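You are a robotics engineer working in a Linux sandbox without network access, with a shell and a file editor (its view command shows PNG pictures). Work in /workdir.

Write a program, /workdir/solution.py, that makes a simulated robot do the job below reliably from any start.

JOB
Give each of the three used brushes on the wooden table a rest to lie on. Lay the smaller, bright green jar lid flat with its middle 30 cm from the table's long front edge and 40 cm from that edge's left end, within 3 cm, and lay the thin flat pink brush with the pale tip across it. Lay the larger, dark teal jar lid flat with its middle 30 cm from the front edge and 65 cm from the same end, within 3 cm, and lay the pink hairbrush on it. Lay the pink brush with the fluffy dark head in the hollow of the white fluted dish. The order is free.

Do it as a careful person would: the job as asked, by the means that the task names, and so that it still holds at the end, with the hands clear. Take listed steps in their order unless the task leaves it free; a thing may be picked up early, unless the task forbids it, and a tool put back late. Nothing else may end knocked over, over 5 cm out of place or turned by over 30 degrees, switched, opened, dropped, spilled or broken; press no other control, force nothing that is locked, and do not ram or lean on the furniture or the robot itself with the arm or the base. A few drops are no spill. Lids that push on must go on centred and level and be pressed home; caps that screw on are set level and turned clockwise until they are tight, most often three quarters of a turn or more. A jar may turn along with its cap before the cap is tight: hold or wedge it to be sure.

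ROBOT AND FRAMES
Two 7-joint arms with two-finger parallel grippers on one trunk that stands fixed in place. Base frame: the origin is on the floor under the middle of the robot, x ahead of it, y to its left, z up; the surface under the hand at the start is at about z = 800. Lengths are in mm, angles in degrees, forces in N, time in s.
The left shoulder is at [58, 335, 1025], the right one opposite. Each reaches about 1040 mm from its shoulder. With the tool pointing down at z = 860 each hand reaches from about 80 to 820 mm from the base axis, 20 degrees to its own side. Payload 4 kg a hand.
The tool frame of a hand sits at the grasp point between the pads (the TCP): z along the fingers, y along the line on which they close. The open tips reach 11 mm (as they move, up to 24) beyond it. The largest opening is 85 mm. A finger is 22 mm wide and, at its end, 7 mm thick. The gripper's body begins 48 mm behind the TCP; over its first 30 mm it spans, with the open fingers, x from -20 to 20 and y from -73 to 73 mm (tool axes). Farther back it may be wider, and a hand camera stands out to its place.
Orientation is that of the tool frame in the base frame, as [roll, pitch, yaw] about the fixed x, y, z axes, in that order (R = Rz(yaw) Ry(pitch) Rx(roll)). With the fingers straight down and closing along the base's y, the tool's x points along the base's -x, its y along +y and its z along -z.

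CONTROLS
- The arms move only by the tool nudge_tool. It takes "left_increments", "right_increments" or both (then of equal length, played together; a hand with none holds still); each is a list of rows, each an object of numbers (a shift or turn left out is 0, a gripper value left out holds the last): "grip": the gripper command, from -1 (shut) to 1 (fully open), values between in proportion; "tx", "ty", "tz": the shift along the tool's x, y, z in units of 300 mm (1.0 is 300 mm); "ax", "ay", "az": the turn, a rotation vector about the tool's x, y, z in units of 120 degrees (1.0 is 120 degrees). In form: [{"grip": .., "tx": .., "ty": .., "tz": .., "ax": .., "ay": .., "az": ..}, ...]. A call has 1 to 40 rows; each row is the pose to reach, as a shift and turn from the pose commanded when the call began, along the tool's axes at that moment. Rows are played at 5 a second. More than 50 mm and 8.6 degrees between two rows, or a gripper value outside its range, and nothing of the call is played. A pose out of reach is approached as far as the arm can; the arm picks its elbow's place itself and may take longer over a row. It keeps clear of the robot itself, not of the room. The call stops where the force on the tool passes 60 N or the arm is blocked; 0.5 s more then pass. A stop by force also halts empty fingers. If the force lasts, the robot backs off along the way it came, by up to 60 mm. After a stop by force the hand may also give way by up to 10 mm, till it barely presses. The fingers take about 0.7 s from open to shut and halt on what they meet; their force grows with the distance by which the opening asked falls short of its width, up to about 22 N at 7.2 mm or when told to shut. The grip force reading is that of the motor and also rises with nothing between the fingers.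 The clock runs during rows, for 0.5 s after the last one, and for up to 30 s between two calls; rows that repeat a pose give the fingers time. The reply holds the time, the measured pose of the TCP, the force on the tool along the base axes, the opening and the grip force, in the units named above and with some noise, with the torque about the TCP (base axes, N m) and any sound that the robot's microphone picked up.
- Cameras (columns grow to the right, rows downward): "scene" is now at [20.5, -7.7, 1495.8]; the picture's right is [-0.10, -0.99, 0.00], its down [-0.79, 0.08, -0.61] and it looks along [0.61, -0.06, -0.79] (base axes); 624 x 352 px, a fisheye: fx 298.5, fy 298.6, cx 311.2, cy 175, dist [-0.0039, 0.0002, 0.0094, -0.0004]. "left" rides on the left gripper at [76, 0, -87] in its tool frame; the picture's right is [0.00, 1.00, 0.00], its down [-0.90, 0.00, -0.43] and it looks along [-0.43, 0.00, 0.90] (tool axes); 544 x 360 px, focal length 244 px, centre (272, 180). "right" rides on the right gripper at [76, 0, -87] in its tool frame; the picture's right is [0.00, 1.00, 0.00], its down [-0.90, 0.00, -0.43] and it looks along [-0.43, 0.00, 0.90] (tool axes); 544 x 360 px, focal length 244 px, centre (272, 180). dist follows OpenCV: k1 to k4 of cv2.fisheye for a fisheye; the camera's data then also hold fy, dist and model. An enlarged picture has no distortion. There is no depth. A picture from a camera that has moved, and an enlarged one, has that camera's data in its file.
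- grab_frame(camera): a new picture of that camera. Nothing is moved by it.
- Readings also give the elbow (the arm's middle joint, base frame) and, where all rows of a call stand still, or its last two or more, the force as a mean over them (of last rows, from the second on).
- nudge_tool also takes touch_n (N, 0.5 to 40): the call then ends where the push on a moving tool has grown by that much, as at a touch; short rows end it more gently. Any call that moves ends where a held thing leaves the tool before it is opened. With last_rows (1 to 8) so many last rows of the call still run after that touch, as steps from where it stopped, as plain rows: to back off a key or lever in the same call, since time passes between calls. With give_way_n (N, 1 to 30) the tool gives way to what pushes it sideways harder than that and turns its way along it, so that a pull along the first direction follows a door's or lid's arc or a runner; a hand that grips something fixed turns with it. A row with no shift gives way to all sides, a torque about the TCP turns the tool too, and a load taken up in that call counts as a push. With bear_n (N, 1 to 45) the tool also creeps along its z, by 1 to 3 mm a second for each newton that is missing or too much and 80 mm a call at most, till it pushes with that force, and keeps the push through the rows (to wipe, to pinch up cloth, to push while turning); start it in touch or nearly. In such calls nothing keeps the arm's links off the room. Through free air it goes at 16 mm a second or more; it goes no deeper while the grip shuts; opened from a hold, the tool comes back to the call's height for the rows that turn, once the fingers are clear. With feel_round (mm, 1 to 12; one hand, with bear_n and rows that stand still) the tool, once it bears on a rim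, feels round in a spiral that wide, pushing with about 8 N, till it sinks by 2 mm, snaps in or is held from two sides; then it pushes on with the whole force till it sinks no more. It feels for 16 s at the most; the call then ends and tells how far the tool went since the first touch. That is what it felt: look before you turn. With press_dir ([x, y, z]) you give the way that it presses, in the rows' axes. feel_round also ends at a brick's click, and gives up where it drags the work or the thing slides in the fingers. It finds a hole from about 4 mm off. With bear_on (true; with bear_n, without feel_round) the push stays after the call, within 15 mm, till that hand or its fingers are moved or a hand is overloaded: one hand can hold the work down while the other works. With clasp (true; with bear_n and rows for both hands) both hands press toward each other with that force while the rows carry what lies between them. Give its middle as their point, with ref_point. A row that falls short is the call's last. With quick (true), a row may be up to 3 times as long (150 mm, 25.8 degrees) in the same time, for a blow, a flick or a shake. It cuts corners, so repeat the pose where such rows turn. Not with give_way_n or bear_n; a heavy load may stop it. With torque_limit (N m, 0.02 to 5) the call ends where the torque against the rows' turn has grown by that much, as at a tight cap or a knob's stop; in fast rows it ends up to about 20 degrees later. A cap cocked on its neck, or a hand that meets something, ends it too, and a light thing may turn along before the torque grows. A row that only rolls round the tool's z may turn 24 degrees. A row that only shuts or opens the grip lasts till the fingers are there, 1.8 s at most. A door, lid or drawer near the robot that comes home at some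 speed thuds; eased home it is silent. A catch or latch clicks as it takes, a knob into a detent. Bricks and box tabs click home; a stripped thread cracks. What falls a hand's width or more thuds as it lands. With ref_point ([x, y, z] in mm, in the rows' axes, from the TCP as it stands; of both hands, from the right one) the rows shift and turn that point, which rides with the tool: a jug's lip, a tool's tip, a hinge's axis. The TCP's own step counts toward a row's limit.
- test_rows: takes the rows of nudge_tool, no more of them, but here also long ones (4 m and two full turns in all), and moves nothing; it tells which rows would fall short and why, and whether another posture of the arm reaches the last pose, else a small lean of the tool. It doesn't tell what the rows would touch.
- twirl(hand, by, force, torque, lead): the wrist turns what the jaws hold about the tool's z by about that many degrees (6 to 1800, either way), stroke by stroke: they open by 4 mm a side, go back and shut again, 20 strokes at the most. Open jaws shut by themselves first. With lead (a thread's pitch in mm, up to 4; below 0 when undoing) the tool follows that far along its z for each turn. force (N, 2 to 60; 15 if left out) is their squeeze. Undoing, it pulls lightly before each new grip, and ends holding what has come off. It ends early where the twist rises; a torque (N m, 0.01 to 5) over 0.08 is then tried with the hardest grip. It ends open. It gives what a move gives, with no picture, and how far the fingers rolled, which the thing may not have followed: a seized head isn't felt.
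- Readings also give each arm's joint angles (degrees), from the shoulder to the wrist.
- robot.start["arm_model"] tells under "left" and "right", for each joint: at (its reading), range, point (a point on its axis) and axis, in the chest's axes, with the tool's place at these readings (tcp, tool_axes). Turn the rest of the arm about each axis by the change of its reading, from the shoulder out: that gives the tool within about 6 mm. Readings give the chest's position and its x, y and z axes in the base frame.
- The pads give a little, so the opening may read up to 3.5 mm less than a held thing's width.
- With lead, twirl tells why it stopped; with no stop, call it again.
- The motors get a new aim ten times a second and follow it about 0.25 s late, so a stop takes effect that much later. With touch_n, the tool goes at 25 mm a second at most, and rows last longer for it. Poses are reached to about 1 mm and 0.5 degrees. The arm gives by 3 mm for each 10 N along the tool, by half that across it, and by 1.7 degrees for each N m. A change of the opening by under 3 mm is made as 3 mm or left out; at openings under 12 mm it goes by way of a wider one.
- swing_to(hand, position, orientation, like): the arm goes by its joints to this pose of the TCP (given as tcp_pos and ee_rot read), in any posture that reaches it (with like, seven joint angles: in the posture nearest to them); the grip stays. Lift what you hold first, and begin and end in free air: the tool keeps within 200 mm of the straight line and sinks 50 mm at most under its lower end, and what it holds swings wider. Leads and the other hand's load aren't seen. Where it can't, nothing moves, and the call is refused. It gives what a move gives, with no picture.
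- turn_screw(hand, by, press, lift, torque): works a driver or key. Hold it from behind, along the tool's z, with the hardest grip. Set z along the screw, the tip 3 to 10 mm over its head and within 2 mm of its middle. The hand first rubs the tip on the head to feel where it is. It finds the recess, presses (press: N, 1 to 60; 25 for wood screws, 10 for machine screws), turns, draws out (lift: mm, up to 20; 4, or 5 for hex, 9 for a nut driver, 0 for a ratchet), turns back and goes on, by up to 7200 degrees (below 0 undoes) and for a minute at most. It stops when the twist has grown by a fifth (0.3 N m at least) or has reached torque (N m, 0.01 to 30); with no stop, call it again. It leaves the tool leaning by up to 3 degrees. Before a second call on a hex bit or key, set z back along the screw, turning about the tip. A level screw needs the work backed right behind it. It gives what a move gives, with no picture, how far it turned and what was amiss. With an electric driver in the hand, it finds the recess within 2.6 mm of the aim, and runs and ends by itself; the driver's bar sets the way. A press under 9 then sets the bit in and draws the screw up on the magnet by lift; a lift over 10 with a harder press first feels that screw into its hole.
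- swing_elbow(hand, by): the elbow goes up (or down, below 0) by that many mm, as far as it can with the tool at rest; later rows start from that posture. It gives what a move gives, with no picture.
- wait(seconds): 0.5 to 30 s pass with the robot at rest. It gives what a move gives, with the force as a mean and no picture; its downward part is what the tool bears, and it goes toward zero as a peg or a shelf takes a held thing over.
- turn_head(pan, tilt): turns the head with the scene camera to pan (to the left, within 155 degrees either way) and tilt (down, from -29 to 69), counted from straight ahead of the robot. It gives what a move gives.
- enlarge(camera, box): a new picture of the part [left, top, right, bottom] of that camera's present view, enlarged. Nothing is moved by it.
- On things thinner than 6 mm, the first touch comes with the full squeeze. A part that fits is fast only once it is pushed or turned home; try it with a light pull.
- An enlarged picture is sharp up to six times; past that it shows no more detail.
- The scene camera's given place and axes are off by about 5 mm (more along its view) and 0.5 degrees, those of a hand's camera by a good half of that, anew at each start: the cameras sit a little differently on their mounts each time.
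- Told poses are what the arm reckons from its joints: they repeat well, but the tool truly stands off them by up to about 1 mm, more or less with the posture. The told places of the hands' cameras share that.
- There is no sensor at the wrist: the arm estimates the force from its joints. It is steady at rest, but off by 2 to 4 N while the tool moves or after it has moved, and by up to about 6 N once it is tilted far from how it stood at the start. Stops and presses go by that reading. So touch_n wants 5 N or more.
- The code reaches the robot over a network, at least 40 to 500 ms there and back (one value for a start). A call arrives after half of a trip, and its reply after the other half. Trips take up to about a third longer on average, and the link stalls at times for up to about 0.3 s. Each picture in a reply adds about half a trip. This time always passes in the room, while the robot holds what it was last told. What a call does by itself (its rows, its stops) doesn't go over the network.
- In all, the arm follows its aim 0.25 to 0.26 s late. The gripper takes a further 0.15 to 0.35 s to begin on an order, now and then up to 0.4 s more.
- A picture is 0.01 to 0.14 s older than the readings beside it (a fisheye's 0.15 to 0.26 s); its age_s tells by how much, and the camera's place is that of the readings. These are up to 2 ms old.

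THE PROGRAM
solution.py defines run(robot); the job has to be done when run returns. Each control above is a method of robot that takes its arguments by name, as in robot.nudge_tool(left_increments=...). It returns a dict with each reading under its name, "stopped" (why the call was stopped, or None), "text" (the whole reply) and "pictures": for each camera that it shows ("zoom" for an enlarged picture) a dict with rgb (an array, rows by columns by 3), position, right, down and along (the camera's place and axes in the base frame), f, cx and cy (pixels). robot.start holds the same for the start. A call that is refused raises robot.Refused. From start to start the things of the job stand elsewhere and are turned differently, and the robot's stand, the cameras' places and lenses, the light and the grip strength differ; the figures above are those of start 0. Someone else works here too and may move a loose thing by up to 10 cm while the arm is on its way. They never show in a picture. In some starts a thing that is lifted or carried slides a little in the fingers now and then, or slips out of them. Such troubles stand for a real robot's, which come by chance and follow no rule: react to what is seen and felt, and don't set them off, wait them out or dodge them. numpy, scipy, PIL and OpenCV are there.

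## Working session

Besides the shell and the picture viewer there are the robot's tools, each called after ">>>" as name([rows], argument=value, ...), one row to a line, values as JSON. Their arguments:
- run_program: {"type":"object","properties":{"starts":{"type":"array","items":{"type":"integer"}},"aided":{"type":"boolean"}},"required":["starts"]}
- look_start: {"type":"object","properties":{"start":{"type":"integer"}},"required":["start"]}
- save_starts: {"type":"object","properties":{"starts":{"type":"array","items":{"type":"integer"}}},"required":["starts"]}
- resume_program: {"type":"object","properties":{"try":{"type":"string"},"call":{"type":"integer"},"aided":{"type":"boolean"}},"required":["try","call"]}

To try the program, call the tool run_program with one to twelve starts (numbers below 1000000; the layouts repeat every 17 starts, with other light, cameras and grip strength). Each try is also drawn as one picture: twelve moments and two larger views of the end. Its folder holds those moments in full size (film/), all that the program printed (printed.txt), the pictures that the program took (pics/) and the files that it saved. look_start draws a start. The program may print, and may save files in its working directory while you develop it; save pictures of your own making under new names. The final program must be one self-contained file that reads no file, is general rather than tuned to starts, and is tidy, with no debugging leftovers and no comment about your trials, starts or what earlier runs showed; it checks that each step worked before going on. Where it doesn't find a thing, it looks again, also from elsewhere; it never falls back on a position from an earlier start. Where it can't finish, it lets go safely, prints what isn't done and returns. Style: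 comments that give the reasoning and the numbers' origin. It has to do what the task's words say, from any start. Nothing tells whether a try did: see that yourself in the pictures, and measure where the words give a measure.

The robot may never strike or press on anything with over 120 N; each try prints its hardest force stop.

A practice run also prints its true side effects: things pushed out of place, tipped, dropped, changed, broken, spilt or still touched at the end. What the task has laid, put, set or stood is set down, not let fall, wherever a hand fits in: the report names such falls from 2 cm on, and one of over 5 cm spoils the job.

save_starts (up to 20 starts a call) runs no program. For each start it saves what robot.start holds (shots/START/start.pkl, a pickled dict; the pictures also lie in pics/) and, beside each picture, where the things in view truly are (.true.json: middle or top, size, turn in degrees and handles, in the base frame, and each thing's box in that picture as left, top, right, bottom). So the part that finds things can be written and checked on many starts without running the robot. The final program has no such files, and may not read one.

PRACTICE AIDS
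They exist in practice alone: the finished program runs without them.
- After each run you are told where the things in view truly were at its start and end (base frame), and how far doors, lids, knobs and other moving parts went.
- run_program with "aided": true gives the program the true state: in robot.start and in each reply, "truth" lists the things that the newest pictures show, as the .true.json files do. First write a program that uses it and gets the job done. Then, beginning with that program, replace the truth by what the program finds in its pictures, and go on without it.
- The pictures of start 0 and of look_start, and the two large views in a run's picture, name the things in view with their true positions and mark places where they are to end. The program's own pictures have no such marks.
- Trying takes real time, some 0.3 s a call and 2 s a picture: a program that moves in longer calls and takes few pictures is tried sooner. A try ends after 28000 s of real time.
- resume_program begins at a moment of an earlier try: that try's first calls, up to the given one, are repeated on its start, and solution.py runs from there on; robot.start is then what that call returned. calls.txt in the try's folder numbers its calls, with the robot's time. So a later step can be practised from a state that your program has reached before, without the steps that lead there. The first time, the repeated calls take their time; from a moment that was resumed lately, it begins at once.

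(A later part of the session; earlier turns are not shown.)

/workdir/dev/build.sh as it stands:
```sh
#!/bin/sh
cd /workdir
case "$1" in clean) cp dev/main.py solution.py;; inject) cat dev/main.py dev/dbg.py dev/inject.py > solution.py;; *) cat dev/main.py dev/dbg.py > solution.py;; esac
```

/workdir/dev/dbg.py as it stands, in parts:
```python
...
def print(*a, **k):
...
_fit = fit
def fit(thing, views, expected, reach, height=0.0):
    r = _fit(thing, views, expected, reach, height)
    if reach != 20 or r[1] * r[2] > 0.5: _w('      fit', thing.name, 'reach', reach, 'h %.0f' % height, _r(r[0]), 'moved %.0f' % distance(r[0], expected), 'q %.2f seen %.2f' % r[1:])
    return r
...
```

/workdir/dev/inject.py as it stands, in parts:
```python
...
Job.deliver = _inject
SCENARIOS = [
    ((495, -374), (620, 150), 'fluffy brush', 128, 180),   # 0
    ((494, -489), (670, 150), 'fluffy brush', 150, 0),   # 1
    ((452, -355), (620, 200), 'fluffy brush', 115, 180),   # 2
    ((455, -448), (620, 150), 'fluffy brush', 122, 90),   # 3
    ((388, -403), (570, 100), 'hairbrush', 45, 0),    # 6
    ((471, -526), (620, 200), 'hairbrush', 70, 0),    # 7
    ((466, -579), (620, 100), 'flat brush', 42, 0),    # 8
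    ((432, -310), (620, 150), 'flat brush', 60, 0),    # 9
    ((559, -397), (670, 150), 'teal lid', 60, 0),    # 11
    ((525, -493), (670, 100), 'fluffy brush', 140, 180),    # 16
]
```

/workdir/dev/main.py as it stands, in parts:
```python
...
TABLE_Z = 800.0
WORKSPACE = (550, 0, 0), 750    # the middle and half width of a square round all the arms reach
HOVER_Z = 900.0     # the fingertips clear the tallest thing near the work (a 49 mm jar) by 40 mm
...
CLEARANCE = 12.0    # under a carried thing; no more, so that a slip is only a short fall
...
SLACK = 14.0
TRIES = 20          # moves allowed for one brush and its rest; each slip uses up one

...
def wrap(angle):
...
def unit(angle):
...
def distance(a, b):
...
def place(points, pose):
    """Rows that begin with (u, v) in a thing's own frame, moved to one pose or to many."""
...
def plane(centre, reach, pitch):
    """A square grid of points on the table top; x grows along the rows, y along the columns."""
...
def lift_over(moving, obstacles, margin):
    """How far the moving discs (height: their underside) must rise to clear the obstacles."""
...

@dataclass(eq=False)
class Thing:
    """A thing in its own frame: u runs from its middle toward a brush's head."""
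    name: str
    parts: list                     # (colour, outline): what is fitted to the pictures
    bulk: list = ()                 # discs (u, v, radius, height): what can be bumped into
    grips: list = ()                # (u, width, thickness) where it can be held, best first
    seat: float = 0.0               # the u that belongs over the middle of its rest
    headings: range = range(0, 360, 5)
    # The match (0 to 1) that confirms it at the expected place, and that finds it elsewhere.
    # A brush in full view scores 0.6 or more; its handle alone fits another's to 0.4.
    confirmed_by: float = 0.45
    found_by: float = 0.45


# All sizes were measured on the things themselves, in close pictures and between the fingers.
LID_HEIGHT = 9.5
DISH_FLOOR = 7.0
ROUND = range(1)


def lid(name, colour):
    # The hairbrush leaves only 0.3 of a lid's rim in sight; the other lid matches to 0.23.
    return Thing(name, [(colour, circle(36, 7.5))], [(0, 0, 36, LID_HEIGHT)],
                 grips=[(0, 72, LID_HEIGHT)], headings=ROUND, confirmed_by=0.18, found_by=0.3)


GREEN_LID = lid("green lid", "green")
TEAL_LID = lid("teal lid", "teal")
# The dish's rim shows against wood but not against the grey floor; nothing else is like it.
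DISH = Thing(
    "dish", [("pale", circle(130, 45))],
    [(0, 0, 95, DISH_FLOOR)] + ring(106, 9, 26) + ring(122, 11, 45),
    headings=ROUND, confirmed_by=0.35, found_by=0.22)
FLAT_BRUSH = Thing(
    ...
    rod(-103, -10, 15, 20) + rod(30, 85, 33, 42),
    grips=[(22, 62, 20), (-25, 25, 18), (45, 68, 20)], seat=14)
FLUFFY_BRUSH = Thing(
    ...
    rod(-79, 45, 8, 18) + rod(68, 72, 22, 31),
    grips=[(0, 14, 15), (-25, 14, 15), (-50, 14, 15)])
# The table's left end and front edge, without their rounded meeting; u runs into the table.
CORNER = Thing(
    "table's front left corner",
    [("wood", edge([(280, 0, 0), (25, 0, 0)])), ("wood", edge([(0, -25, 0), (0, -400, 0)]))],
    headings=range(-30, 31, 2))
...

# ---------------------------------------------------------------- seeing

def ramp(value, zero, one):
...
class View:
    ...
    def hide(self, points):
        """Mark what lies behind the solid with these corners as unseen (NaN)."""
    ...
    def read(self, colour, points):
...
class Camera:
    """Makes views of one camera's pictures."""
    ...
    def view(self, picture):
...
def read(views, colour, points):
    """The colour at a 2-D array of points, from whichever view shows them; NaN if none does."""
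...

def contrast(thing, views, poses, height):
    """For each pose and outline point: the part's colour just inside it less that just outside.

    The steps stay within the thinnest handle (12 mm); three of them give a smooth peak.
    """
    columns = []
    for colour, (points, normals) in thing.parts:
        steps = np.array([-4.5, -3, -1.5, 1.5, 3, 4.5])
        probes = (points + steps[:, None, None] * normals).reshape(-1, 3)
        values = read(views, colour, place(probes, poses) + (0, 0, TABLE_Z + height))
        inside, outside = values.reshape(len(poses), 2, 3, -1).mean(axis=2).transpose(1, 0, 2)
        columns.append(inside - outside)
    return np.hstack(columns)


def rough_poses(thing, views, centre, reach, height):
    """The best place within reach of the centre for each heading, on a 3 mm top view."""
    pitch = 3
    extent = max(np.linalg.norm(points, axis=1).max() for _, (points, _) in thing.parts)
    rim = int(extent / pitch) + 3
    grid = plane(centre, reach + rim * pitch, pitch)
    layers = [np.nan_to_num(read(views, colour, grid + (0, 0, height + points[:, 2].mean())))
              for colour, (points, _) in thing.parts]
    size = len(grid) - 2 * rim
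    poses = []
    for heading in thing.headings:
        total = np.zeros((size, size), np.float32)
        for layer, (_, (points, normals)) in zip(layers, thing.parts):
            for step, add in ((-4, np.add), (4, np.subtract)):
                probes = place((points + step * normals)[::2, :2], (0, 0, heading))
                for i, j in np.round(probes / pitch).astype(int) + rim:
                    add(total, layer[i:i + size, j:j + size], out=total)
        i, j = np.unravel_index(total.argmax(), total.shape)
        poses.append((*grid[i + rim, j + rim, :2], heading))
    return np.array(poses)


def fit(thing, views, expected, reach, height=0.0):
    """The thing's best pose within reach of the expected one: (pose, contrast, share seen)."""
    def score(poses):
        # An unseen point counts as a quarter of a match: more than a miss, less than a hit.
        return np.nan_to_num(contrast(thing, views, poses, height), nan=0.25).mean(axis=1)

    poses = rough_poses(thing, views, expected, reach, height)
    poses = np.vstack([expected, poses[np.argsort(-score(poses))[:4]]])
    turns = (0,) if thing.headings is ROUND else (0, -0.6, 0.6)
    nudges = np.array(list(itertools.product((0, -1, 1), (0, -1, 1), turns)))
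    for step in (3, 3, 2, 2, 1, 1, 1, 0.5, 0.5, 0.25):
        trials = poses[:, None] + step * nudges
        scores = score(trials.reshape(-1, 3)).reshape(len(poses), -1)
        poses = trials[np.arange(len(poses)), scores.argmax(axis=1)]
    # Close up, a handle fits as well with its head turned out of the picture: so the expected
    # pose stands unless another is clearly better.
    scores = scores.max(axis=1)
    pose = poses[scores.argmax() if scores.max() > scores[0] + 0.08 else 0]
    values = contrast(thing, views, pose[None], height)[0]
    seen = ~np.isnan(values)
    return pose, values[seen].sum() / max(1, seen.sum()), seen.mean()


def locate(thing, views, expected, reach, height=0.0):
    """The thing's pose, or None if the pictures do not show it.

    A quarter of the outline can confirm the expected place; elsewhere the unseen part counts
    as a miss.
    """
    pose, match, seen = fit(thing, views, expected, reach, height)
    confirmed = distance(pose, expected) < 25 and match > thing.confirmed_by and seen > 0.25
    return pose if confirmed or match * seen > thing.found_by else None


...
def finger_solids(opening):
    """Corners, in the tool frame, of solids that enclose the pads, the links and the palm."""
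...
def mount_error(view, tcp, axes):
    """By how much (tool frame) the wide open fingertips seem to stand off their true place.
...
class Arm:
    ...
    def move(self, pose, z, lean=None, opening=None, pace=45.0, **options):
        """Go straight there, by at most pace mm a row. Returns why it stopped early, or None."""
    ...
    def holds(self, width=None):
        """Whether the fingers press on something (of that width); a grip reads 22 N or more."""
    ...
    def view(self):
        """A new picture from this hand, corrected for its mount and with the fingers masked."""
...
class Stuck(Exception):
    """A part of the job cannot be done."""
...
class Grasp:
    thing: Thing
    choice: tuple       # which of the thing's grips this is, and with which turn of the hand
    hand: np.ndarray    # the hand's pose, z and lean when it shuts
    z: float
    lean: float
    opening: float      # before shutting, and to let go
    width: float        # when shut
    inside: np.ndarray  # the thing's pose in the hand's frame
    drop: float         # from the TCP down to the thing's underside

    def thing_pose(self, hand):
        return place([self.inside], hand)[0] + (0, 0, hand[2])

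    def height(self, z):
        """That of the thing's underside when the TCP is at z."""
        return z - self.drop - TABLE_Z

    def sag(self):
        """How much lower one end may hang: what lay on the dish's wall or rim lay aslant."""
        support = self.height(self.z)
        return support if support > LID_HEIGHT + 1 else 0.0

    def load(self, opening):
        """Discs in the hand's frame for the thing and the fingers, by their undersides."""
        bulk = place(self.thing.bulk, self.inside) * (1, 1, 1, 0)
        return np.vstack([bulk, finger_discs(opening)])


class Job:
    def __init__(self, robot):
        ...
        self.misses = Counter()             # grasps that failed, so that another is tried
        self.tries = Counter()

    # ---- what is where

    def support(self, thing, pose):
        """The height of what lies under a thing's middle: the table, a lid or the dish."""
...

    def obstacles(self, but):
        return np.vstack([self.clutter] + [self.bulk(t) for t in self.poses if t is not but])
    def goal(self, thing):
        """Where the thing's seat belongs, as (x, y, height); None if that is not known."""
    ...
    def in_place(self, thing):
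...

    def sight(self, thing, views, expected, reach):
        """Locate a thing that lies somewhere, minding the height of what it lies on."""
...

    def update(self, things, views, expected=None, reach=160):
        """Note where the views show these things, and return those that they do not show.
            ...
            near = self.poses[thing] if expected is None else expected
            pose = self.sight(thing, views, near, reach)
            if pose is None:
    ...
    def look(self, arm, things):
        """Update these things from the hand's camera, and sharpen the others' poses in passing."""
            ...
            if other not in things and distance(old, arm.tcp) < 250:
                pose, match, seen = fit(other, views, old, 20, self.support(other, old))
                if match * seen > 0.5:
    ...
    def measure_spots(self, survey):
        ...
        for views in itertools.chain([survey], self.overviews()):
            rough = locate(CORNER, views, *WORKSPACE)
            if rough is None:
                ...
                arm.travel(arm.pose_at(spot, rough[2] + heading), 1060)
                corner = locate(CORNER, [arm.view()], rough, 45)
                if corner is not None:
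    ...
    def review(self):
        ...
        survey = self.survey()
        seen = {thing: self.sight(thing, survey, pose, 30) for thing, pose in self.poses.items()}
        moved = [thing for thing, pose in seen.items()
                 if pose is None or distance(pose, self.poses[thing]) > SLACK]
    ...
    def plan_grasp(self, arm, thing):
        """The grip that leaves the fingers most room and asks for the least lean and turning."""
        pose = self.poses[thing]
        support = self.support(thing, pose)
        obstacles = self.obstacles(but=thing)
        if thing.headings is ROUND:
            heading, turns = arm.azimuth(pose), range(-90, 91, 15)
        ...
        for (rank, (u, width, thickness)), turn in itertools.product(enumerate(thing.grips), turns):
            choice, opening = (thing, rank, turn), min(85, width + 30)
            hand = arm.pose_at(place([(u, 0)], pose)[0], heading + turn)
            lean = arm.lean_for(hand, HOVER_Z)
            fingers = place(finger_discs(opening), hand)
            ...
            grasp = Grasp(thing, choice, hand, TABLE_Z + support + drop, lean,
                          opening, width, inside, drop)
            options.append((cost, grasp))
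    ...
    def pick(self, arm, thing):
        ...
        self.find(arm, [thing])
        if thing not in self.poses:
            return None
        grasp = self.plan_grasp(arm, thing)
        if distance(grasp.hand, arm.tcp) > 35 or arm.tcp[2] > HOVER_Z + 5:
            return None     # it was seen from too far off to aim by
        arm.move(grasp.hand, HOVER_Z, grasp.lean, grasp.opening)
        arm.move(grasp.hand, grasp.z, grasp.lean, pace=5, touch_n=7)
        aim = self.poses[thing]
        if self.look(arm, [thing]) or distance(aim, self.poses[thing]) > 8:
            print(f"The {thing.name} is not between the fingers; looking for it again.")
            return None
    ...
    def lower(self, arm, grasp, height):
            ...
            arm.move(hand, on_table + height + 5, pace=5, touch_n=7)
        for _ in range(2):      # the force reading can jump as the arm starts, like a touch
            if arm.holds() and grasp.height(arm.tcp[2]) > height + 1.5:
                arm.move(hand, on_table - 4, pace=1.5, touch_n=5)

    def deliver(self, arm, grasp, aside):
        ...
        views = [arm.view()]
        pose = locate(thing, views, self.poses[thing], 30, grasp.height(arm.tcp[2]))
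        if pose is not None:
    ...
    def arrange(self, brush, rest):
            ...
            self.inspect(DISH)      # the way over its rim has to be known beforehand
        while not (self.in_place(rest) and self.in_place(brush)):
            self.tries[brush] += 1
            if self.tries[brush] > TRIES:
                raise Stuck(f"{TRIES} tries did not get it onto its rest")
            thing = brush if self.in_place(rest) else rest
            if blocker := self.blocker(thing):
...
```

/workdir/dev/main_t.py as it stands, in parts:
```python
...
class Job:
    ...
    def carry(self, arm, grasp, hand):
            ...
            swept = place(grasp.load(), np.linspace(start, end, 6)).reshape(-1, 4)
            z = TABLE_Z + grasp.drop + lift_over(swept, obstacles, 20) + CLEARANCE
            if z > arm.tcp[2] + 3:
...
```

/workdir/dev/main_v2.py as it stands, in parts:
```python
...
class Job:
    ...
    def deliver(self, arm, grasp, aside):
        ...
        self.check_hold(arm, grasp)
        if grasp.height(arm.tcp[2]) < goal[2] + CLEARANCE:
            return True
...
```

```bash
cd /workdir && ls runs/014_start0/pics | sed -n 1,60p | tr '\n' ' '; cat dev/mont.py; python - <<'E'
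import json
L=json.load(open('/workdir/runs/014_start0/log2.json'))
print([(x['call'],x['cam']) for x in L])
E
```

```text
000_left.json 000_left.png 000_right.json 000_right.png 000_scene.json 000_scene.png 005_zoom.json 005_zoom.png 006_zoom.json 006_zoom.png 009_right.json 009_right.png 011_right.json 011_right.png 015_left.json 015_left.png 019_zoom.json 019_zoom.png 020_zoom.json 020_zoom.png 023_left.json 023_left.png 027_right.json 027_right.png 031_right.json 031_right.png 039_right.json 039_right.png 048_right.json 048_right.png 051_right.json 051_right.png 055_right.json 055_right.png 065_right.json 065_right.png 073_right.json 073_right.png 076_right.json 076_right.png 078_right.json 078_right.png 082_right.json 082_right.png 102_right.json 102_right.png 104_right.json 104_right.png 106_right.json 106_right.png 109_right.json 109_right.png 111_right.json 111_right.png 113_right.json 113_right.png 117_right.json 117_right.png 120_right.json 120_right.png import cv2,numpy as np,sys
def mont(files,out,cols=3,gain=1.6,size=(544,360),label=True):
    ims=[]
    for f in files:
        im=cv2.imread(f) if isinstance(f,str) else f
        s=min(size[0]/im.shape[1],size[1]/im.shape[0])
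        im=cv2.resize(im,None,fx=s,fy=s,interpolation=cv2.INTER_AREA if s<1 else cv2.INTER_CUBIC)
        c=np.zeros((size[1],size[0],3),np.uint8); c[:im.shape[0],:im.shape[1]]=np.clip(im*float(gain),0,255)[:size[1],:size[0]]
        if label and isinstance(f,str): cv2.putText(c,'/'.join(f.split('/')[-3::2]),(4,14),0,.45,(0,255,255),1)
        ims.append(c)
    while len(ims)%cols: ims.append(ims[0]*0)
    cv2.imwrite(out,np.vstack([np.hstack(ims[i:i+cols]) for i in range(0,len(ims),cols)]))
if __name__=='__main__':
    mont(sys.argv[3:],sys.argv[1],int(sys.argv[2]))
[(4, 'scene'), (5, 'scene'), (7, 'right'), (9, 'right'), (12, 'left'), (15, 'scene'), (16, 'scene'), (18, 'left'), (21, 'right'), (24, 'right'), (31, 'right'), (38, 'right'), (40, 'right'), (43, 'right'), (51, 'right'), (58, 'right'), (60, 'right'), (62, 'right'), (65, 'right'), (81, 'right'), (83, 'right'), (85, 'right'), (87, 'right'), (89, 'right'), (91, 'right'), (94, 'right'), (97, 'right'), (100, 'right'), (103, 'right'), (106, 'right'), (109, 'right'), (112, 'right'), (115, 'right'), (118, 'right'), (121, 'right'), (124, 'right'), (127, 'right'), (130, 'right'), (133, 'right'), (136, 'right'), (139, 'right'), (142, 'right'), (145, 'right'), (148, 'right'), (151, 'right'), (154, 'right'), (157, 'right'), (159, 'right'), (161, 'right'), (163, 'right'), (166, 'left'), (169, 'left'), (175, 'left'), (182, 'left'), (184, 'left'), (187, 'left'), (196, 'left'), (203, 'left'), (206, 'scene'), (207, 'scene'), (209, 'right'), (212, 'scene'), (213, 'scene'), (215, 'right'), (218, 'scene'), (219, 'scene')]
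```

```bash
cd /workdir && P=runs/014_start0/pics; python dev/mont.py pics/m.png 3 $P/102_right.png $P/104_right.png $P/106_right.png $P/109_right.png $P/111_right.png $P/113_right.png
```

```text
(no output)
```

View /workdir/pics/m.png

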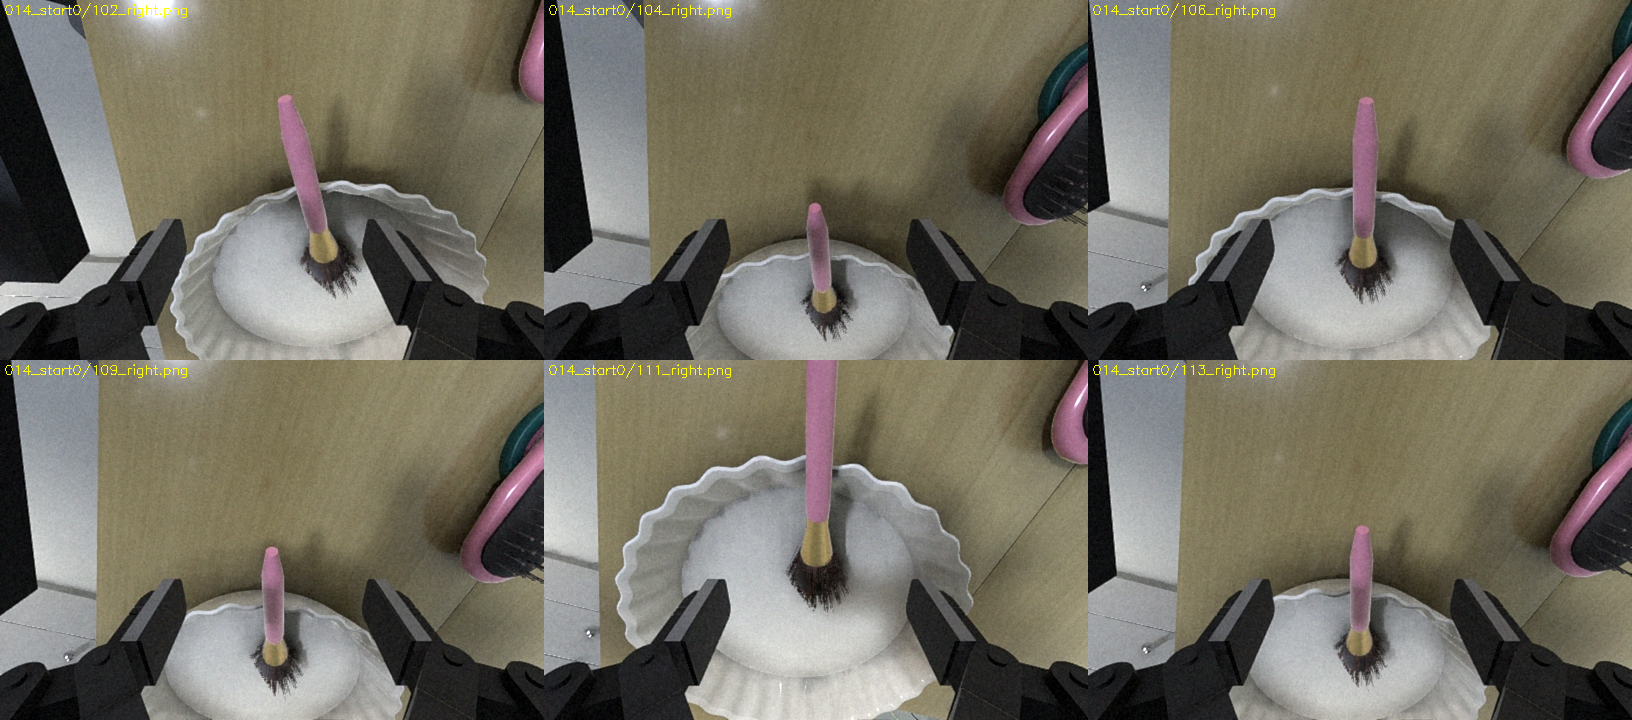

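```bash
cd /workdir && cat > dev/replay.py <<'E'
"""Rebuild the hand views of an aided run, with the truth."""
import json,glob,os,cv2,numpy as np,importlib.util,sys
from scipy.spatial.transform import Rotation
def load(path):
    spec=importlib.util.spec_from_file_location('m'+os.path.basename(path)[:-3],path); m=importlib.util.module_from_spec(spec); sys.modules[spec.name]=m; spec.loader.exec_module(m); return m
def views(M,run):
    L=json.load(open(run+'/log2.json'))
    files={c:sorted(glob.glob(f'{run}/pics/*_{c}.png'))[1:] for c in('left','right')}
    cams={c:M.Camera() for c in files}; errs={c:[] for c in files}; truth={}
    for e in L:
        c=e['cam']
        for t in e['truth']:
            n=t['name']
            if n=='lid': n='green lid' if t['centre'][1]>truth.get('mid',50) else 'teal lid'
            truth[n]=t
        if c=='scene': continue
        f=files[c].pop(0); d=json.load(open(f[:-3]+'json')); d['rgb']=cv2.imread(f)[...,::-1]
        s=e['state']; tcp=np.array(s[c+'_tcp_pos']); axes=Rotation.from_euler('xyz',s[c+'_ee_rot'],degrees=True).as_matrix(); w=s[c+'_gripper_width']
        v=cams[c].view(d)
        err=M.mount_error(v,tcp,axes) if w>84 else None
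        if err is not None: errs[c].append(err)
        if errs[c]: v.position-=axes@np.median(errs[c],axis=0)
        for so in M.finger_solids(w): v.hide(tcp+so@axes.T)
        yield dict(call=e['call'],file=f,view=v,tcp=tcp,w=w,force=s[c+'_gripper_force'],truth=dict(truth),now=[t['name'] for t in e['truth']])
E
python - <<'E'
import sys; sys.path.insert(0,'/workdir/dev')
import replay,glob,numpy as np
M=replay.load('/workdir/dev/main.py')
for run in sorted(glob.glob('/workdir/runs/01[34]_start*')):
    out=[]
    for x in replay.views(M,run):
        t=x['truth'].get('makeup brush')
        if 'makeup brush' in x['now'] and x['force']<10 and t['centre'][2]>826: out.append((x['call'],int(x['tcp'][2])))
    print(run[-11:],out)
E
```

```text
/013_start0 []
/013_start1 [(80, 900), (82, 899), (85, 871), (103, 899), (109, 898), (111, 900), (114, 870), (117, 899), (120, 870)]
/013_start2 [(79, 899), (81, 899), (84, 871)]
/013_start3 [(77, 900), (79, 900), (82, 851)]
/013_start4 [(77, 900), (79, 900), (82, 834)]
/013_start6 [(79, 900), (81, 900), (84, 832)]
/014_start0 [(81, 900), (83, 900), (85, 900), (87, 899), (89, 900), (91, 900), (94, 826), (97, 900), (100, 825), (103, 900), (106, 825), (109, 899), (112, 826), (115, 899), (118, 825), (121, 900), (124, 825), (127, 900), (130, 825), (133, 899), (136, 826), (139, 900), (142, 826), (145, 899), (148, 826), (151, 899), (154, 829), (157, 900), (159, 899), (161, 900), (163, 900), (166, 900), (169, 816), (182, 899), (184, 898), (187, 826), (203, 900), (209, 1019), (215, 1019)]
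/014_start1 [(78, 899), (80, 900), (83, 870)]
014_start11 []
014_start16 []
/014_start2 []
/014_start3 []
/014_start6 []
/014_start7 []
/014_start8 []
/014_start9 []
```

```bash
cd /workdir && cp dev/main_v2.py dev/main.py && python - <<'E'
p='dev/main.py'; s=open(p).read()
def rep(a,b):
    global s
    assert s.count(a)==1,(s.count(a),a)
    s=s.replace(a,b)
rep('''    seat: float = 0.0               # the u that belongs over the middle of its rest
''','''    seat: float = 0.0               # the u that belongs over the middle of its rest
    balance: float = 0.0            # the u of its centre of mass
    top: tuple = ()                 # of a rest: radii, and the heights at which it bears there
''')
rep('''                 grips=[(0, 72, LID_HEIGHT)], headings=ROUND, confirmed_by=0.18, found_by=0.3)''',
'''                 grips=[(0, 72, LID_HEIGHT)], top=([36], [LID_HEIGHT]),
                 headings=ROUND, confirmed_by=0.18, found_by=0.3)''')
rep('''    headings=ROUND, confirmed_by=0.35, found_by=0.22)''','''    top=([100, 125, 130], [DISH_FLOOR, 42, 42]), headings=ROUND, confirmed_by=0.35, found_by=0.22)''')
rep("(45, 68, 20)], seat=14)","(45, 68, 20)], seat=14, balance=23)")
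rep("(-50, 14, 15)])","(-50, 14, 15)], balance=15)")
rep('''# ---------------------------------------------------------------- seeing
''','''def settle(thing, poses, ground):
    """How the thing lies at each pose: the height under its middle, and its slope along u.

    It comes to rest on the two points, one to each side of its centre of mass, that hold that
    centre highest. ground gives the height of what is under any points.
    """
    arms = np.linspace(2, 0.85 * thing.extent, 20)
    ahead, behind = (ground(place([(thing.balance + side * arm, 0) for arm in arms], poses))
                     for side in (1, -1))
    slopes = (ahead[:, :, None] - behind[:, None]) / (arms[:, None] + arms)
    heights = (behind[:, None] + slopes * arms).reshape(len(poses), -1)
    best = np.arange(len(poses)), heights.argmax(axis=1)
    slopes = slopes.reshape(len(poses), -1)[best]
    return heights[best] - slopes * thing.balance, slopes


def level(height):
    return lambda points: np.full(points.shape[:-1], height)


# ---------------------------------------------------------------- seeing
''')
rep('''    found_by: float = 0.45
''','''    found_by: float = 0.5

    @property
    def extent(self):
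        return max(np.linalg.norm(points, axis=1).max() for _, (points, _) in self.parts)
''')
rep('''def contrast(thing, views, poses, height):''','''def contrast(thing, views, poses, ground):''')
rep('''    columns = []
    for colour, (points, normals) in thing.parts:
''','''    heights, slopes = settle(thing, poses, ground)
    origins = np.column_stack([poses[:, :2], TABLE_Z + heights])
    turns = Rotation.from_euler("ZY", np.column_stack([np.radians(poses[:, 2]), -np.arctan(slopes)]))
    columns = []
    for colour, (points, normals) in thing.parts:
''')
rep('''read(views, colour, place(probes, poses) + (0, 0, TABLE_Z + height))''','''read(views, colour, origins[:, None] + probes @ turns.inv().as_matrix())''')
rep('''    extent = max(np.linalg.norm(points, axis=1).max() for _, (points, _) in thing.parts)
    rim = int(extent / pitch) + 3
''','''    rim = int(thing.extent / pitch) + 3
''')
open(p,'w').write(s)
E
cat > dev/ev7.py <<'E'
import sys; sys.path.insert(0,'/workdir/dev')
import replay,glob,numpy as np,pickle,time,itertools,os
M=replay.load('/workdir/dev/main.py')
def data():
    D=[]
    for run in sorted(glob.glob('/workdir/runs/01[3-9]_start*')):
        if not os.path.exists(run+'/log2.json'): continue
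        n=0
        for x in replay.views(M,run):
            t=x['truth'].get('makeup brush')
            if 'makeup brush' in x['now'] and x['force']<10 and t['centre'][2]>826 and 'right' in x['file'] and n<12:
                n+=1; x['run']=run[-11:]; D.append(x)
    return D
def ground_for(dish):
    return lambda p: np.interp(np.linalg.norm(p[...,:2]-dish,axis=-1),*M.DISH.top,right=0)
if __name__=='__main__':
  for x in data():
    t=x['truth']['makeup brush']; dish=np.array(x['truth']['pie dish']['centre'][:2]); g=ground_for(dish)
    T=M.FLUFFY_BRUSH; v=[x['view']]
    p0=np.array([*t['centre'][:2],t['yaw']])
    c=np.array([p0+(a,b,h) for a in range(-16,17,2) for b in range(-16,17,2) for h in range(-10,11,2)])
    sc=np.nan_to_num(M.contrast(T,v,c,g),nan=.25).mean(axis=1); p=c[sc.argmax()]
    h,s=M.settle(T,p[None],g); val=M.contrast(T,v,p[None],g)[0]
    print(x['run'],x['call'],int(x['tcp'][2]),'r %.0f'%np.linalg.norm(p0[:2]-dish),'z',t['centre'][2],'tilt',t['tilt'],'d',p-p0,'h %.0f slope %.2f'%(h[0],s[0]),'score %.2f q %.2f seen %.2f'%(sc.max(),np.nanmean(val),np.mean(~np.isnan(val))))
E
python dev/ev7.py
```

```text
/013_start1 80 900 r 116 z 853.0 tilt 63 d [-2.  6.  4.] h 41 slope -0.36 score 0.80 q 0.91 seen 0.82
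/013_start1 82 899 r 116 z 853.0 tilt 63 d [-2.  6.  4.] h 41 slope -0.36 score 0.80 q 0.80 seen 1.00
/013_start1 85 871 r 116 z 853.0 tilt 63 d [-2.  6.  6.] h 41 slope -0.36 score 0.72 q 0.82 seen 0.82
/013_start1 103 899 r 115 z 852.0 tilt 64 d [-2.  6.  6.] h 40 slope -0.35 score 0.81 q 0.81 seen 1.00
/013_start1 109 898 r 115 z 852.0 tilt 64 d [-4.  6.  8.] h 40 slope -0.35 score 0.59 q 0.66 seen 0.84
/013_start1 111 900 r 115 z 852.0 tilt 64 d [-2.  6.  6.] h 40 slope -0.35 score 0.82 q 0.82 seen 1.00
/013_start1 114 870 r 115 z 852.0 tilt 64 d [-2.  6.  6.] h 40 slope -0.35 score 0.69 q 0.78 seen 0.84
/013_start1 117 899 r 115 z 852.0 tilt 64 d [-2.  8.  4.] h 41 slope -0.36 score 0.81 q 0.81 seen 1.00
/013_start1 120 870 r 115 z 852.0 tilt 64 d [-2.  6.  6.] h 40 slope -0.35 score 0.72 q 0.82 seen 0.84
/013_start2 79 899 r 121 z 858.0 tilt 31 d [0. 8. 0.] h 42 slope -0.38 score 0.79 q 0.79 seen 1.00
/013_start2 81 899 r 121 z 858.0 tilt 31 d [0. 8. 2.] h 42 slope -0.38 score 0.78 q 0.78 seen 1.00
/013_start2 84 871 r 121 z 858.0 tilt 31 d [0. 8. 0.] h 42 slope -0.38 score 0.74 q 0.77 seen 0.93
/013_start3 77 900 r 106 z 851.0 tilt 24 d [0. 8. 0.] h 38 slope -0.33 score 0.88 q 0.88 seen 1.00
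/013_start3 79 900 r 106 z 851.0 tilt 24 d [0. 8. 0.] h 38 slope -0.33 score 0.71 q 0.92 seen 0.69
/013_start3 82 851 r 106 z 851.0 tilt 24 d [ 0.  4. -2.] h 37 slope -0.32 score 0.61 q 0.87 seen 0.58
/013_start4 77 900 r 82 z 845.0 tilt 20 d [-2.  6.  0.] h 32 slope -0.26 score 0.85 q 0.85 seen 1.00
/013_start4 79 900 r 82 z 845.0 tilt 20 d [-2.  6.  0.] h 32 slope -0.26 score 0.86 q 0.86 seen 1.00
/013_start4 82 834 r 82 z 845.0 tilt 20 d [-2.  2.  0.] h 31 slope -0.25 score 0.66 q 0.84 seen 0.70
/013_start6 79 900 r 52 z 841.0 tilt 16 d [0. 6. 0.] h 25 slope -0.19 score 0.85 q 0.85 seen 1.00
/013_start6 81 900 r 52 z 841.0 tilt 16 d [0. 6. 0.] h 25 slope -0.19 score 0.86 q 0.86 seen 1.00
/013_start6 84 832 r 52 z 841.0 tilt 16 d [ 2.  4. -2.] h 23 slope -0.17 score 0.69 q 0.85 seen 0.74
/014_start0 81 900 r 106 z 843.0 tilt 125 d [-4.  0.  4.] h 36 slope -0.31 score 0.61 q 0.61 seen 0.99
/014_start0 83 900 r 106 z 843.0 tilt 125 d [-6. -4.  2.] h 35 slope -0.30 score 0.50 q 0.50 seen 1.00
/014_start0 85 900 r 106 z 843.0 tilt 125 d [-4.  0.  4.] h 36 slope -0.31 score 0.62 q 0.62 seen 1.00
/014_start0 87 899 r 106 z 843.0 tilt 125 d [-6. -4.  2.] h 35 slope -0.30 score 0.52 q 0.52 seen 1.00
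/014_start0 89 900 r 106 z 843.0 tilt 125 d [-4.  2.  4.] h 36 slope -0.31 score 0.66 q 0.72 seen 0.87
/014_start0 91 900 r 106 z 843.0 tilt 125 d [-6. -2.  2.] h 36 slope -0.31 score 0.55 q 0.55 seen 1.00
/014_start0 94 826 r 106 z 843.0 tilt 125 d [  4. -14.   6.] h 32 slope -0.27 score 0.45 q 0.92 seen 0.30
/014_start0 97 900 r 106 z 843.0 tilt 125 d [-4. -2.  4.] h 35 slope -0.30 score 0.56 q 0.56 seen 1.00
/014_start0 100 825 r 105 z 844.0 tilt 124 d [  4. -12.   6.] h 32 slope -0.27 score 0.43 q 0.92 seen 0.26
/014_start0 103 900 r 105 z 843.0 tilt 121 d [-6. -2.  2.] h 35 slope -0.30 score 0.55 q 0.55 seen 1.00
/014_start0 106 825 r 105 z 843.0 tilt 121 d [  2. -10.   6.] h 33 slope -0.28 score 0.44 q 0.88 seen 0.30
/014_start0 109 899 r 105 z 843.0 tilt 121 d [-6. -2.  2.] h 35 slope -0.30 score 0.56 q 0.56 seen 1.00
/014_start1 78 899 r 117 z 854.0 tilt 64 d [-2.  6.  4.] h 41 slope -0.36 score 0.78 q 0.88 seen 0.85
/014_start1 80 900 r 117 z 854.0 tilt 64 d [-4.  6.  4.] h 41 slope -0.36 score 0.79 q 0.79 seen 1.00
/014_start1 83 870 r 117 z 854.0 tilt 64 d [-4.  6.  6.] h 41 slope -0.36 score 0.69 q 0.78 seen 0.82
```

```bash
cd /workdir && cat > dev/ev8.py <<'E'
import sys; sys.path.insert(0,'/workdir/dev')
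from ev7 import *
def fit(thing,views,expected,reach,ground,heights,N,steps,spread=None):
    def score(poses): return np.nan_to_num(M.contrast(thing, views, poses, ground), nan=0.25).mean(axis=1)
    poses=np.vstack([M.rough_poses(thing,views,expected,reach,h) for h in heights])
    if spread is not None:
        poses=poses[np.argsort(-score(poses))[:4]]
        poses=np.vstack([M.place(spread,p)+(0,0,p[2]) for p in poses])
    poses=np.vstack([expected,poses[np.argsort(-score(poses))[:N]]])
    nudges=np.array(list(itertools.product((0,-1,1),(0,-1,1),(0,-.6,.6))))
    for step in steps:
        trials=poses[:,None]+step*nudges
        scores=score(trials.reshape(-1,3)).reshape(len(poses),-1)
        poses=trials[np.arange(len(poses)),scores.argmax(axis=1)]
    scores=scores.max(axis=1); i=scores.argmax()
    return poses[i],scores[i]
S0=(3,3,2,2,1,1,1,.5,.5,.25); S1=(9,9,6,6,3,3,2,2,1,1,.5,.5,.25)
sp=np.array(list(itertools.product(range(-60,61,10),range(-16,17,4),(-8,-4,0,4,8,172,176,180,184,188))),float)
V={'one':((0,),4,S0),'one,big':((0,),4,S1),'three':((0,25,50),4,S0),'three,big':((0,25,50),4,S1),'three,big8':((0,25,50),8,S1),'two,big':((0,35),4,S1),'two,big8':((0,35),8,S1),'spread':((0,),4,S0,sp)}
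D=[x for x in data() if x['tcp'][2]>890]
for k,a in V.items():
    out=[];t0=time.time()
    for x in D:
        t=x['truth']['makeup brush']; g=ground_for(np.array(x['truth']['pie dish']['centre'][:2]))
        p0=np.array([*t['centre'][:2],t['yaw']]); p0[:2]-=5*M.unit(p0[2])
        p,s=fit(M.FLUFFY_BRUSH,[x['view']],p0+(40,50,40),160,g,*a)
        out.append('%d%s'%(M.distance(p,p0),'F' if abs(M.wrap(p[2]-p0[2]))>15 else ''))
    print(k.ljust(11),'%.2fs'%((time.time()-t0)/len(D)),' '.join(out))
E
python dev/ev8.py
```

```text
one         0.09s 1 2 3 116F 163F 3 1 2 2 3 1 1 1 0 5 206F 7 201F 4 249F 249F 250F 237F 154F 3
one,big     0.14s 1 2 3 116F 163F 3 1 2 2 3 1 1 1 0 5 207F 5 201F 4 248F 249F 207F 236F 154F 3
three       0.20s 1 2 3 3 2 3 1 2 2 3 1 1 1 0 5 9 5 9 4 8 6 8 8 2 3
three,big   0.21s 1 2 3 3 2 3 1 2 2 3 1 1 1 0 5 9 5 9 4 8 6 8 8 2 3
three,big8  0.25s 1 2 3 3 2 3 1 3 2 3 1 1 1 0 5 9 5 9 4 8 6 8 8 2 3
two,big     0.15s 1 2 3 64F 2 3 1 2 2 3 1 1 1 0 5 207F 5 201F 4 8 6 9 8 2 3
two,big8    0.20s 1 2 3 64F 2 3 1 3 2 3 1 1 1 0 5 207F 5 202F 4 8 6 8 8 2 3
spread      0.31s 1 2 3 113F 163F 3 1 3 2 3 1 1 1 0 5 141F 5 201F 4 250F 252F 202F 246F 98 3
```

```bash
cd /workdir && python - <<'E'
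p='dev/main.py'; s=open(p).read()
def rep(a,b):
    global s
    assert s.count(a)==1,(s.count(a),a)
    s=s.replace(a,b)
i=s.index('def settle(thing'); j=s.index('# ---------------------------------------------------------------- seeing')
s=s[:i]+'''@dataclass
class Ground:
    """What things lie on: a level at some height, and rests that stand there, with their poses."""
    level: float = 0.0
    rests: list = ()

    def heights(self, points):
        heights = np.full(points.shape[:-1], self.level)
        for rest, pose in self.rests:
            radii = np.linalg.norm(points[..., :2] - pose[:2], axis=-1)
            heights = np.maximum(heights, np.interp(radii, *rest.top, right=0))
        return heights

    def settle(self, thing, poses):
        """How the thing lies at each pose: the height under its middle, and its slope along u.

        It comes to rest on the two points, one to each side of its centre of mass, that hold
        that centre highest. So a brush that has slipped may lean on a rim by 25 degrees.
        """
        spans = np.linspace(2, 0.85 * thing.extent, 20)
        ahead, behind = (self.heights(place([(thing.balance + side * s, 0) for s in spans], poses))
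                         for side in (1, -1))
        slopes = (ahead[:, :, None] - behind[:, None]) / (spans[:, None] + spans)
        centres = (behind[:, None] + slopes * spans).reshape(len(poses), -1)
        best = np.arange(len(poses)), centres.argmax(axis=1)
        slopes = slopes.reshape(len(poses), -1)[best]
        return centres[best] - slopes * thing.balance, slopes


'''+s[j:]
rep('''    heights, slopes = settle(thing, poses, ground)
    origins = np.column_stack([poses[:, :2], TABLE_Z + heights])
    turns = Rotation.from_euler("ZY", np.column_stack([np.radians(poses[:, 2]), -np.arctan(slopes)]))
''','''    heights, slopes = ground.settle(thing, poses)
    origins = np.column_stack([poses[:, :2], TABLE_Z + heights])
    angles = np.column_stack([np.radians(poses[:, 2]), -np.arctan(slopes)])
    axes = Rotation.from_euler("ZY", angles).inv().as_matrix()
''')
rep("probes @ turns.inv().as_matrix())","probes @ axes)")
rep('''def fit(thing, views, expected, reach, height=0.0):''','''def fit(thing, views, expected, reach, ground):''')
rep('''contrast(thing, views, poses, height), nan''','''contrast(thing, views, poses, ground), nan''')
rep('''    poses = rough_poses(thing, views, expected, reach, height)
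''','''    # The rough search takes the thing for level, which is good enough within 10 mm of its height.
    under = ground.heights(plane(expected, reach, 10))
    heights = np.linspace(under.min(), under.max(), 1 + round(np.ptp(under) / 20))
    poses = np.vstack([rough_poses(thing, views, expected, reach, h) for h in heights])
''')
rep("pose[None], height)[0]","pose[None], ground)[0]")
rep("def locate(thing, views, expected, reach, height=0.0):","def locate(thing, views, expected, reach, ground):")
rep("fit(thing, views, expected, reach, height)\n    confirmed","fit(thing, views, expected, reach, ground)\n    confirmed")
rep("its handle alone fits another's to 0.4.","its handle alone fits another's to 0.47.")
rep('''    drop: float         # from the TCP down to the thing's underside
''','''    drop: float         # from the TCP down to the thing's underside
    sag: float          # and on down to its lower end, if it lay aslant
''')
i=s.index('    def support(self'); j=s.index('    def obstacles(self')
s=s[:i]+'''    def ground(self, thing):
        return Ground(rests=[(rest, pose) for rest, pose in self.poses.items()
                             if rest.top and rest is not thing])

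    def underside(self, thing, u):
        """The height at which the thing lies, at any u along it."""
        (height,), (slope,) = self.ground(thing).settle(thing, self.poses[thing][None])
        return height + slope * u

    def bulk(self, thing):
        discs = np.array(thing.bulk, float)
        discs[:, 3] += self.underside(thing, discs[:, 0])
        return place(discs, self.poses[thing])

'''+s[j:]
i=s.index('    def sight(self'); j=s.index('    def update(self')
s=s[:i]+s[j:]
rep("pose = self.sight(thing, views, near, reach)","pose = locate(thing, views, near, reach, self.ground(thing))")
rep("fit(other, views, old, 20, self.support(other, old))","fit(other, views, old, 20, self.ground(other))")
rep("rough = locate(CORNER, views, *WORKSPACE)","rough = locate(CORNER, views, *WORKSPACE, Ground())")
rep("[arm.view()], rough, 45)","[arm.view()], rough, 45, Ground())")
rep('''        seen = {thing: self.sight(thing, survey, pose, 30) for thing, pose in self.poses.items()}
''','''        seen = {thing: locate(thing, survey, pose, 30, self.ground(thing))
                for thing, pose in self.poses.items()}
''')
rep('''        support = self.support(thing, pose)
        obstacles = self.obstacles(but=thing)
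''','''        lowest = min(self.underside(thing, end * thing.extent) for end in (1, -1))
        obstacles = self.obstacles(but=thing)
''')
rep('''            choice, opening = (thing, rank, turn), min(85, width + 30)
''','''            choice, opening = (thing, rank, turn), min(85, width + 30)
            support = self.underside(thing, u)
''')
rep("opening, width, inside, drop)","opening, width, inside, drop, support - lowest)")
rep('''        if thing not in self.poses:
            return None
        grasp = self.plan_grasp(arm, thing)
        if distance(grasp.hand, arm.tcp) > 35 or arm.tcp[2] > HOVER_Z + 5:
            return None     # it was seen from too far off to aim by
''','''        if thing not in self.poses or distance(self.poses[thing], arm.tcp) > 65:
            return None     # it was not seen, or from too far off to aim by
        grasp = self.plan_grasp(arm, thing)
''')
rep('''        aim = self.poses[thing]
        if self.look(arm, [thing]) or distance(aim, self.poses[thing]) > 8:
''','''        # It may have been moved meanwhile. But a look from this close is easily misled, so it
        # does not count where the thing has been seen at the same place twice.
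        aim = self.poses[thing]
        sure, self.last_aim = distance(aim, self.last_aim) < 8, aim
        if not sure and (self.look(arm, [thing]) or distance(aim, self.poses[thing]) > 8):
''')
rep('''        self.tries = Counter()
''','''        self.last_aim = (0, 0)              # where the fingers last came down for a thing
''')
rep("z = TABLE_Z + grasp.drop + lift_over(","z = TABLE_Z + grasp.drop + grasp.sag + lift_over(")
rep('''        for _ in range(2):      # the force reading can jump as the arm starts, like a touch
            if arm.holds() and grasp.height(arm.tcp[2]) > height + 1.5:
                arm.move(hand, on_table - 4, pace=1.5, touch_n=5)
''','''        push = 5 if grasp.sag < CLEARANCE else 15       # that swings a slanting brush level
        for _ in range(2):      # the force reading can jump as the arm starts, like a touch
            if arm.holds() and grasp.height(arm.tcp[2]) > height + 1.5:
                arm.move(hand, on_table - 4, pace=1.5, touch_n=push)
''')
rep("30, grasp.height(arm.tcp[2]))","30, Ground(grasp.height(arm.tcp[2])))")
rep("< goal[2] + CLEARANCE:","< goal[2] + grasp.sag + CLEARANCE:")
rep('''        while not (self.in_place(rest) and self.in_place(brush)):
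            self.tries[brush] += 1
            if self.tries[brush] > TRIES:
                raise Stuck(f"{TRIES} tries did not get it onto its rest")
''','''        tries = 0
        while not (self.in_place(rest) and self.in_place(brush)):
            tries += 1
            if tries > TRIES:
                raise Stuck(f"{TRIES} tries did not get it onto its rest")
''')
rep("TRIES = 20          # moves allowed for one brush and its rest; each slip uses up one","TRIES = 12          # moves in a row for one brush and its rest; each slip uses up one")
open(p,'w').write(s)
p='dev/dbg.py'; s=open(p).read()
rep("def fit(thing, views, expected, reach, height=0.0):\n    r = _fit(thing, views, expected, reach, height)","def fit(thing, views, expected, reach, ground):\n    r = _fit(thing, views, expected, reach, ground); height, slope = (a[0] for a in ground.settle(thing, r[0][None]))")
rep("'h %.0f' % height,","'h %.0f s %.2f' % (height, slope),")
open(p,'w').write(s)
E
grep -n "support\|sight(" dev/main.py; awk 'length>100' dev/main.py; python -m pyflakes dev/main.py 2>&1 | head
```

```text
787:            support = self.underside(thing, u)
791:            blocked, tight = (max(0, lift_over(fingers, obstacles, m) - support) for m in (3, 20))
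795:            # The shut pads end 1.5 mm over the support, or over a low neighbour if that leaves
801:            grasp = Grasp(thing, choice, hand, TABLE_Z + support + drop, lean,
802:                          opening, width, inside, drop, support - lowest)
python3.13: No module named pyflakes
```

```bash
cd /workdir && python - <<'E'
p='dev/inject.py'; s=open(p).read()
s=s[:s.index('SCENARIOS = [')]+'''SCENARIOS = [
    ((495, -374), (620, 150), 'fluffy brush', 128, 180),   # 0
    ((494, -489), (670, 150), 'fluffy brush', 150, 0),   # 1
    ((452, -355), (620, 200), 'fluffy brush', 95, 180),   # 2
    ((455, -448), (620, 150), 'fluffy brush', 110, 0),   # 3
    ((388, -403), (570, 100), 'hairbrush', 45, 0),    # 6
    ((471, -526), (620, 200), 'hairbrush', 55, 90),    # 7
    ((466, -579), (620, 100), 'flat brush', 42, 0),    # 8
    ((432, -310), (620, 150), 'flat brush', 55, 90),    # 9
    ((559, -397), (670, 150), 'fluffy brush', 60, 0),    # 11
    ((525, -493), (670, 100), 'fluffy brush', 90, 45),    # 16
]
'''
open(p,'w').write(s)
E
dev/build.sh inject; python -m py_compile solution.py && echo ok
```

```text
ok
```

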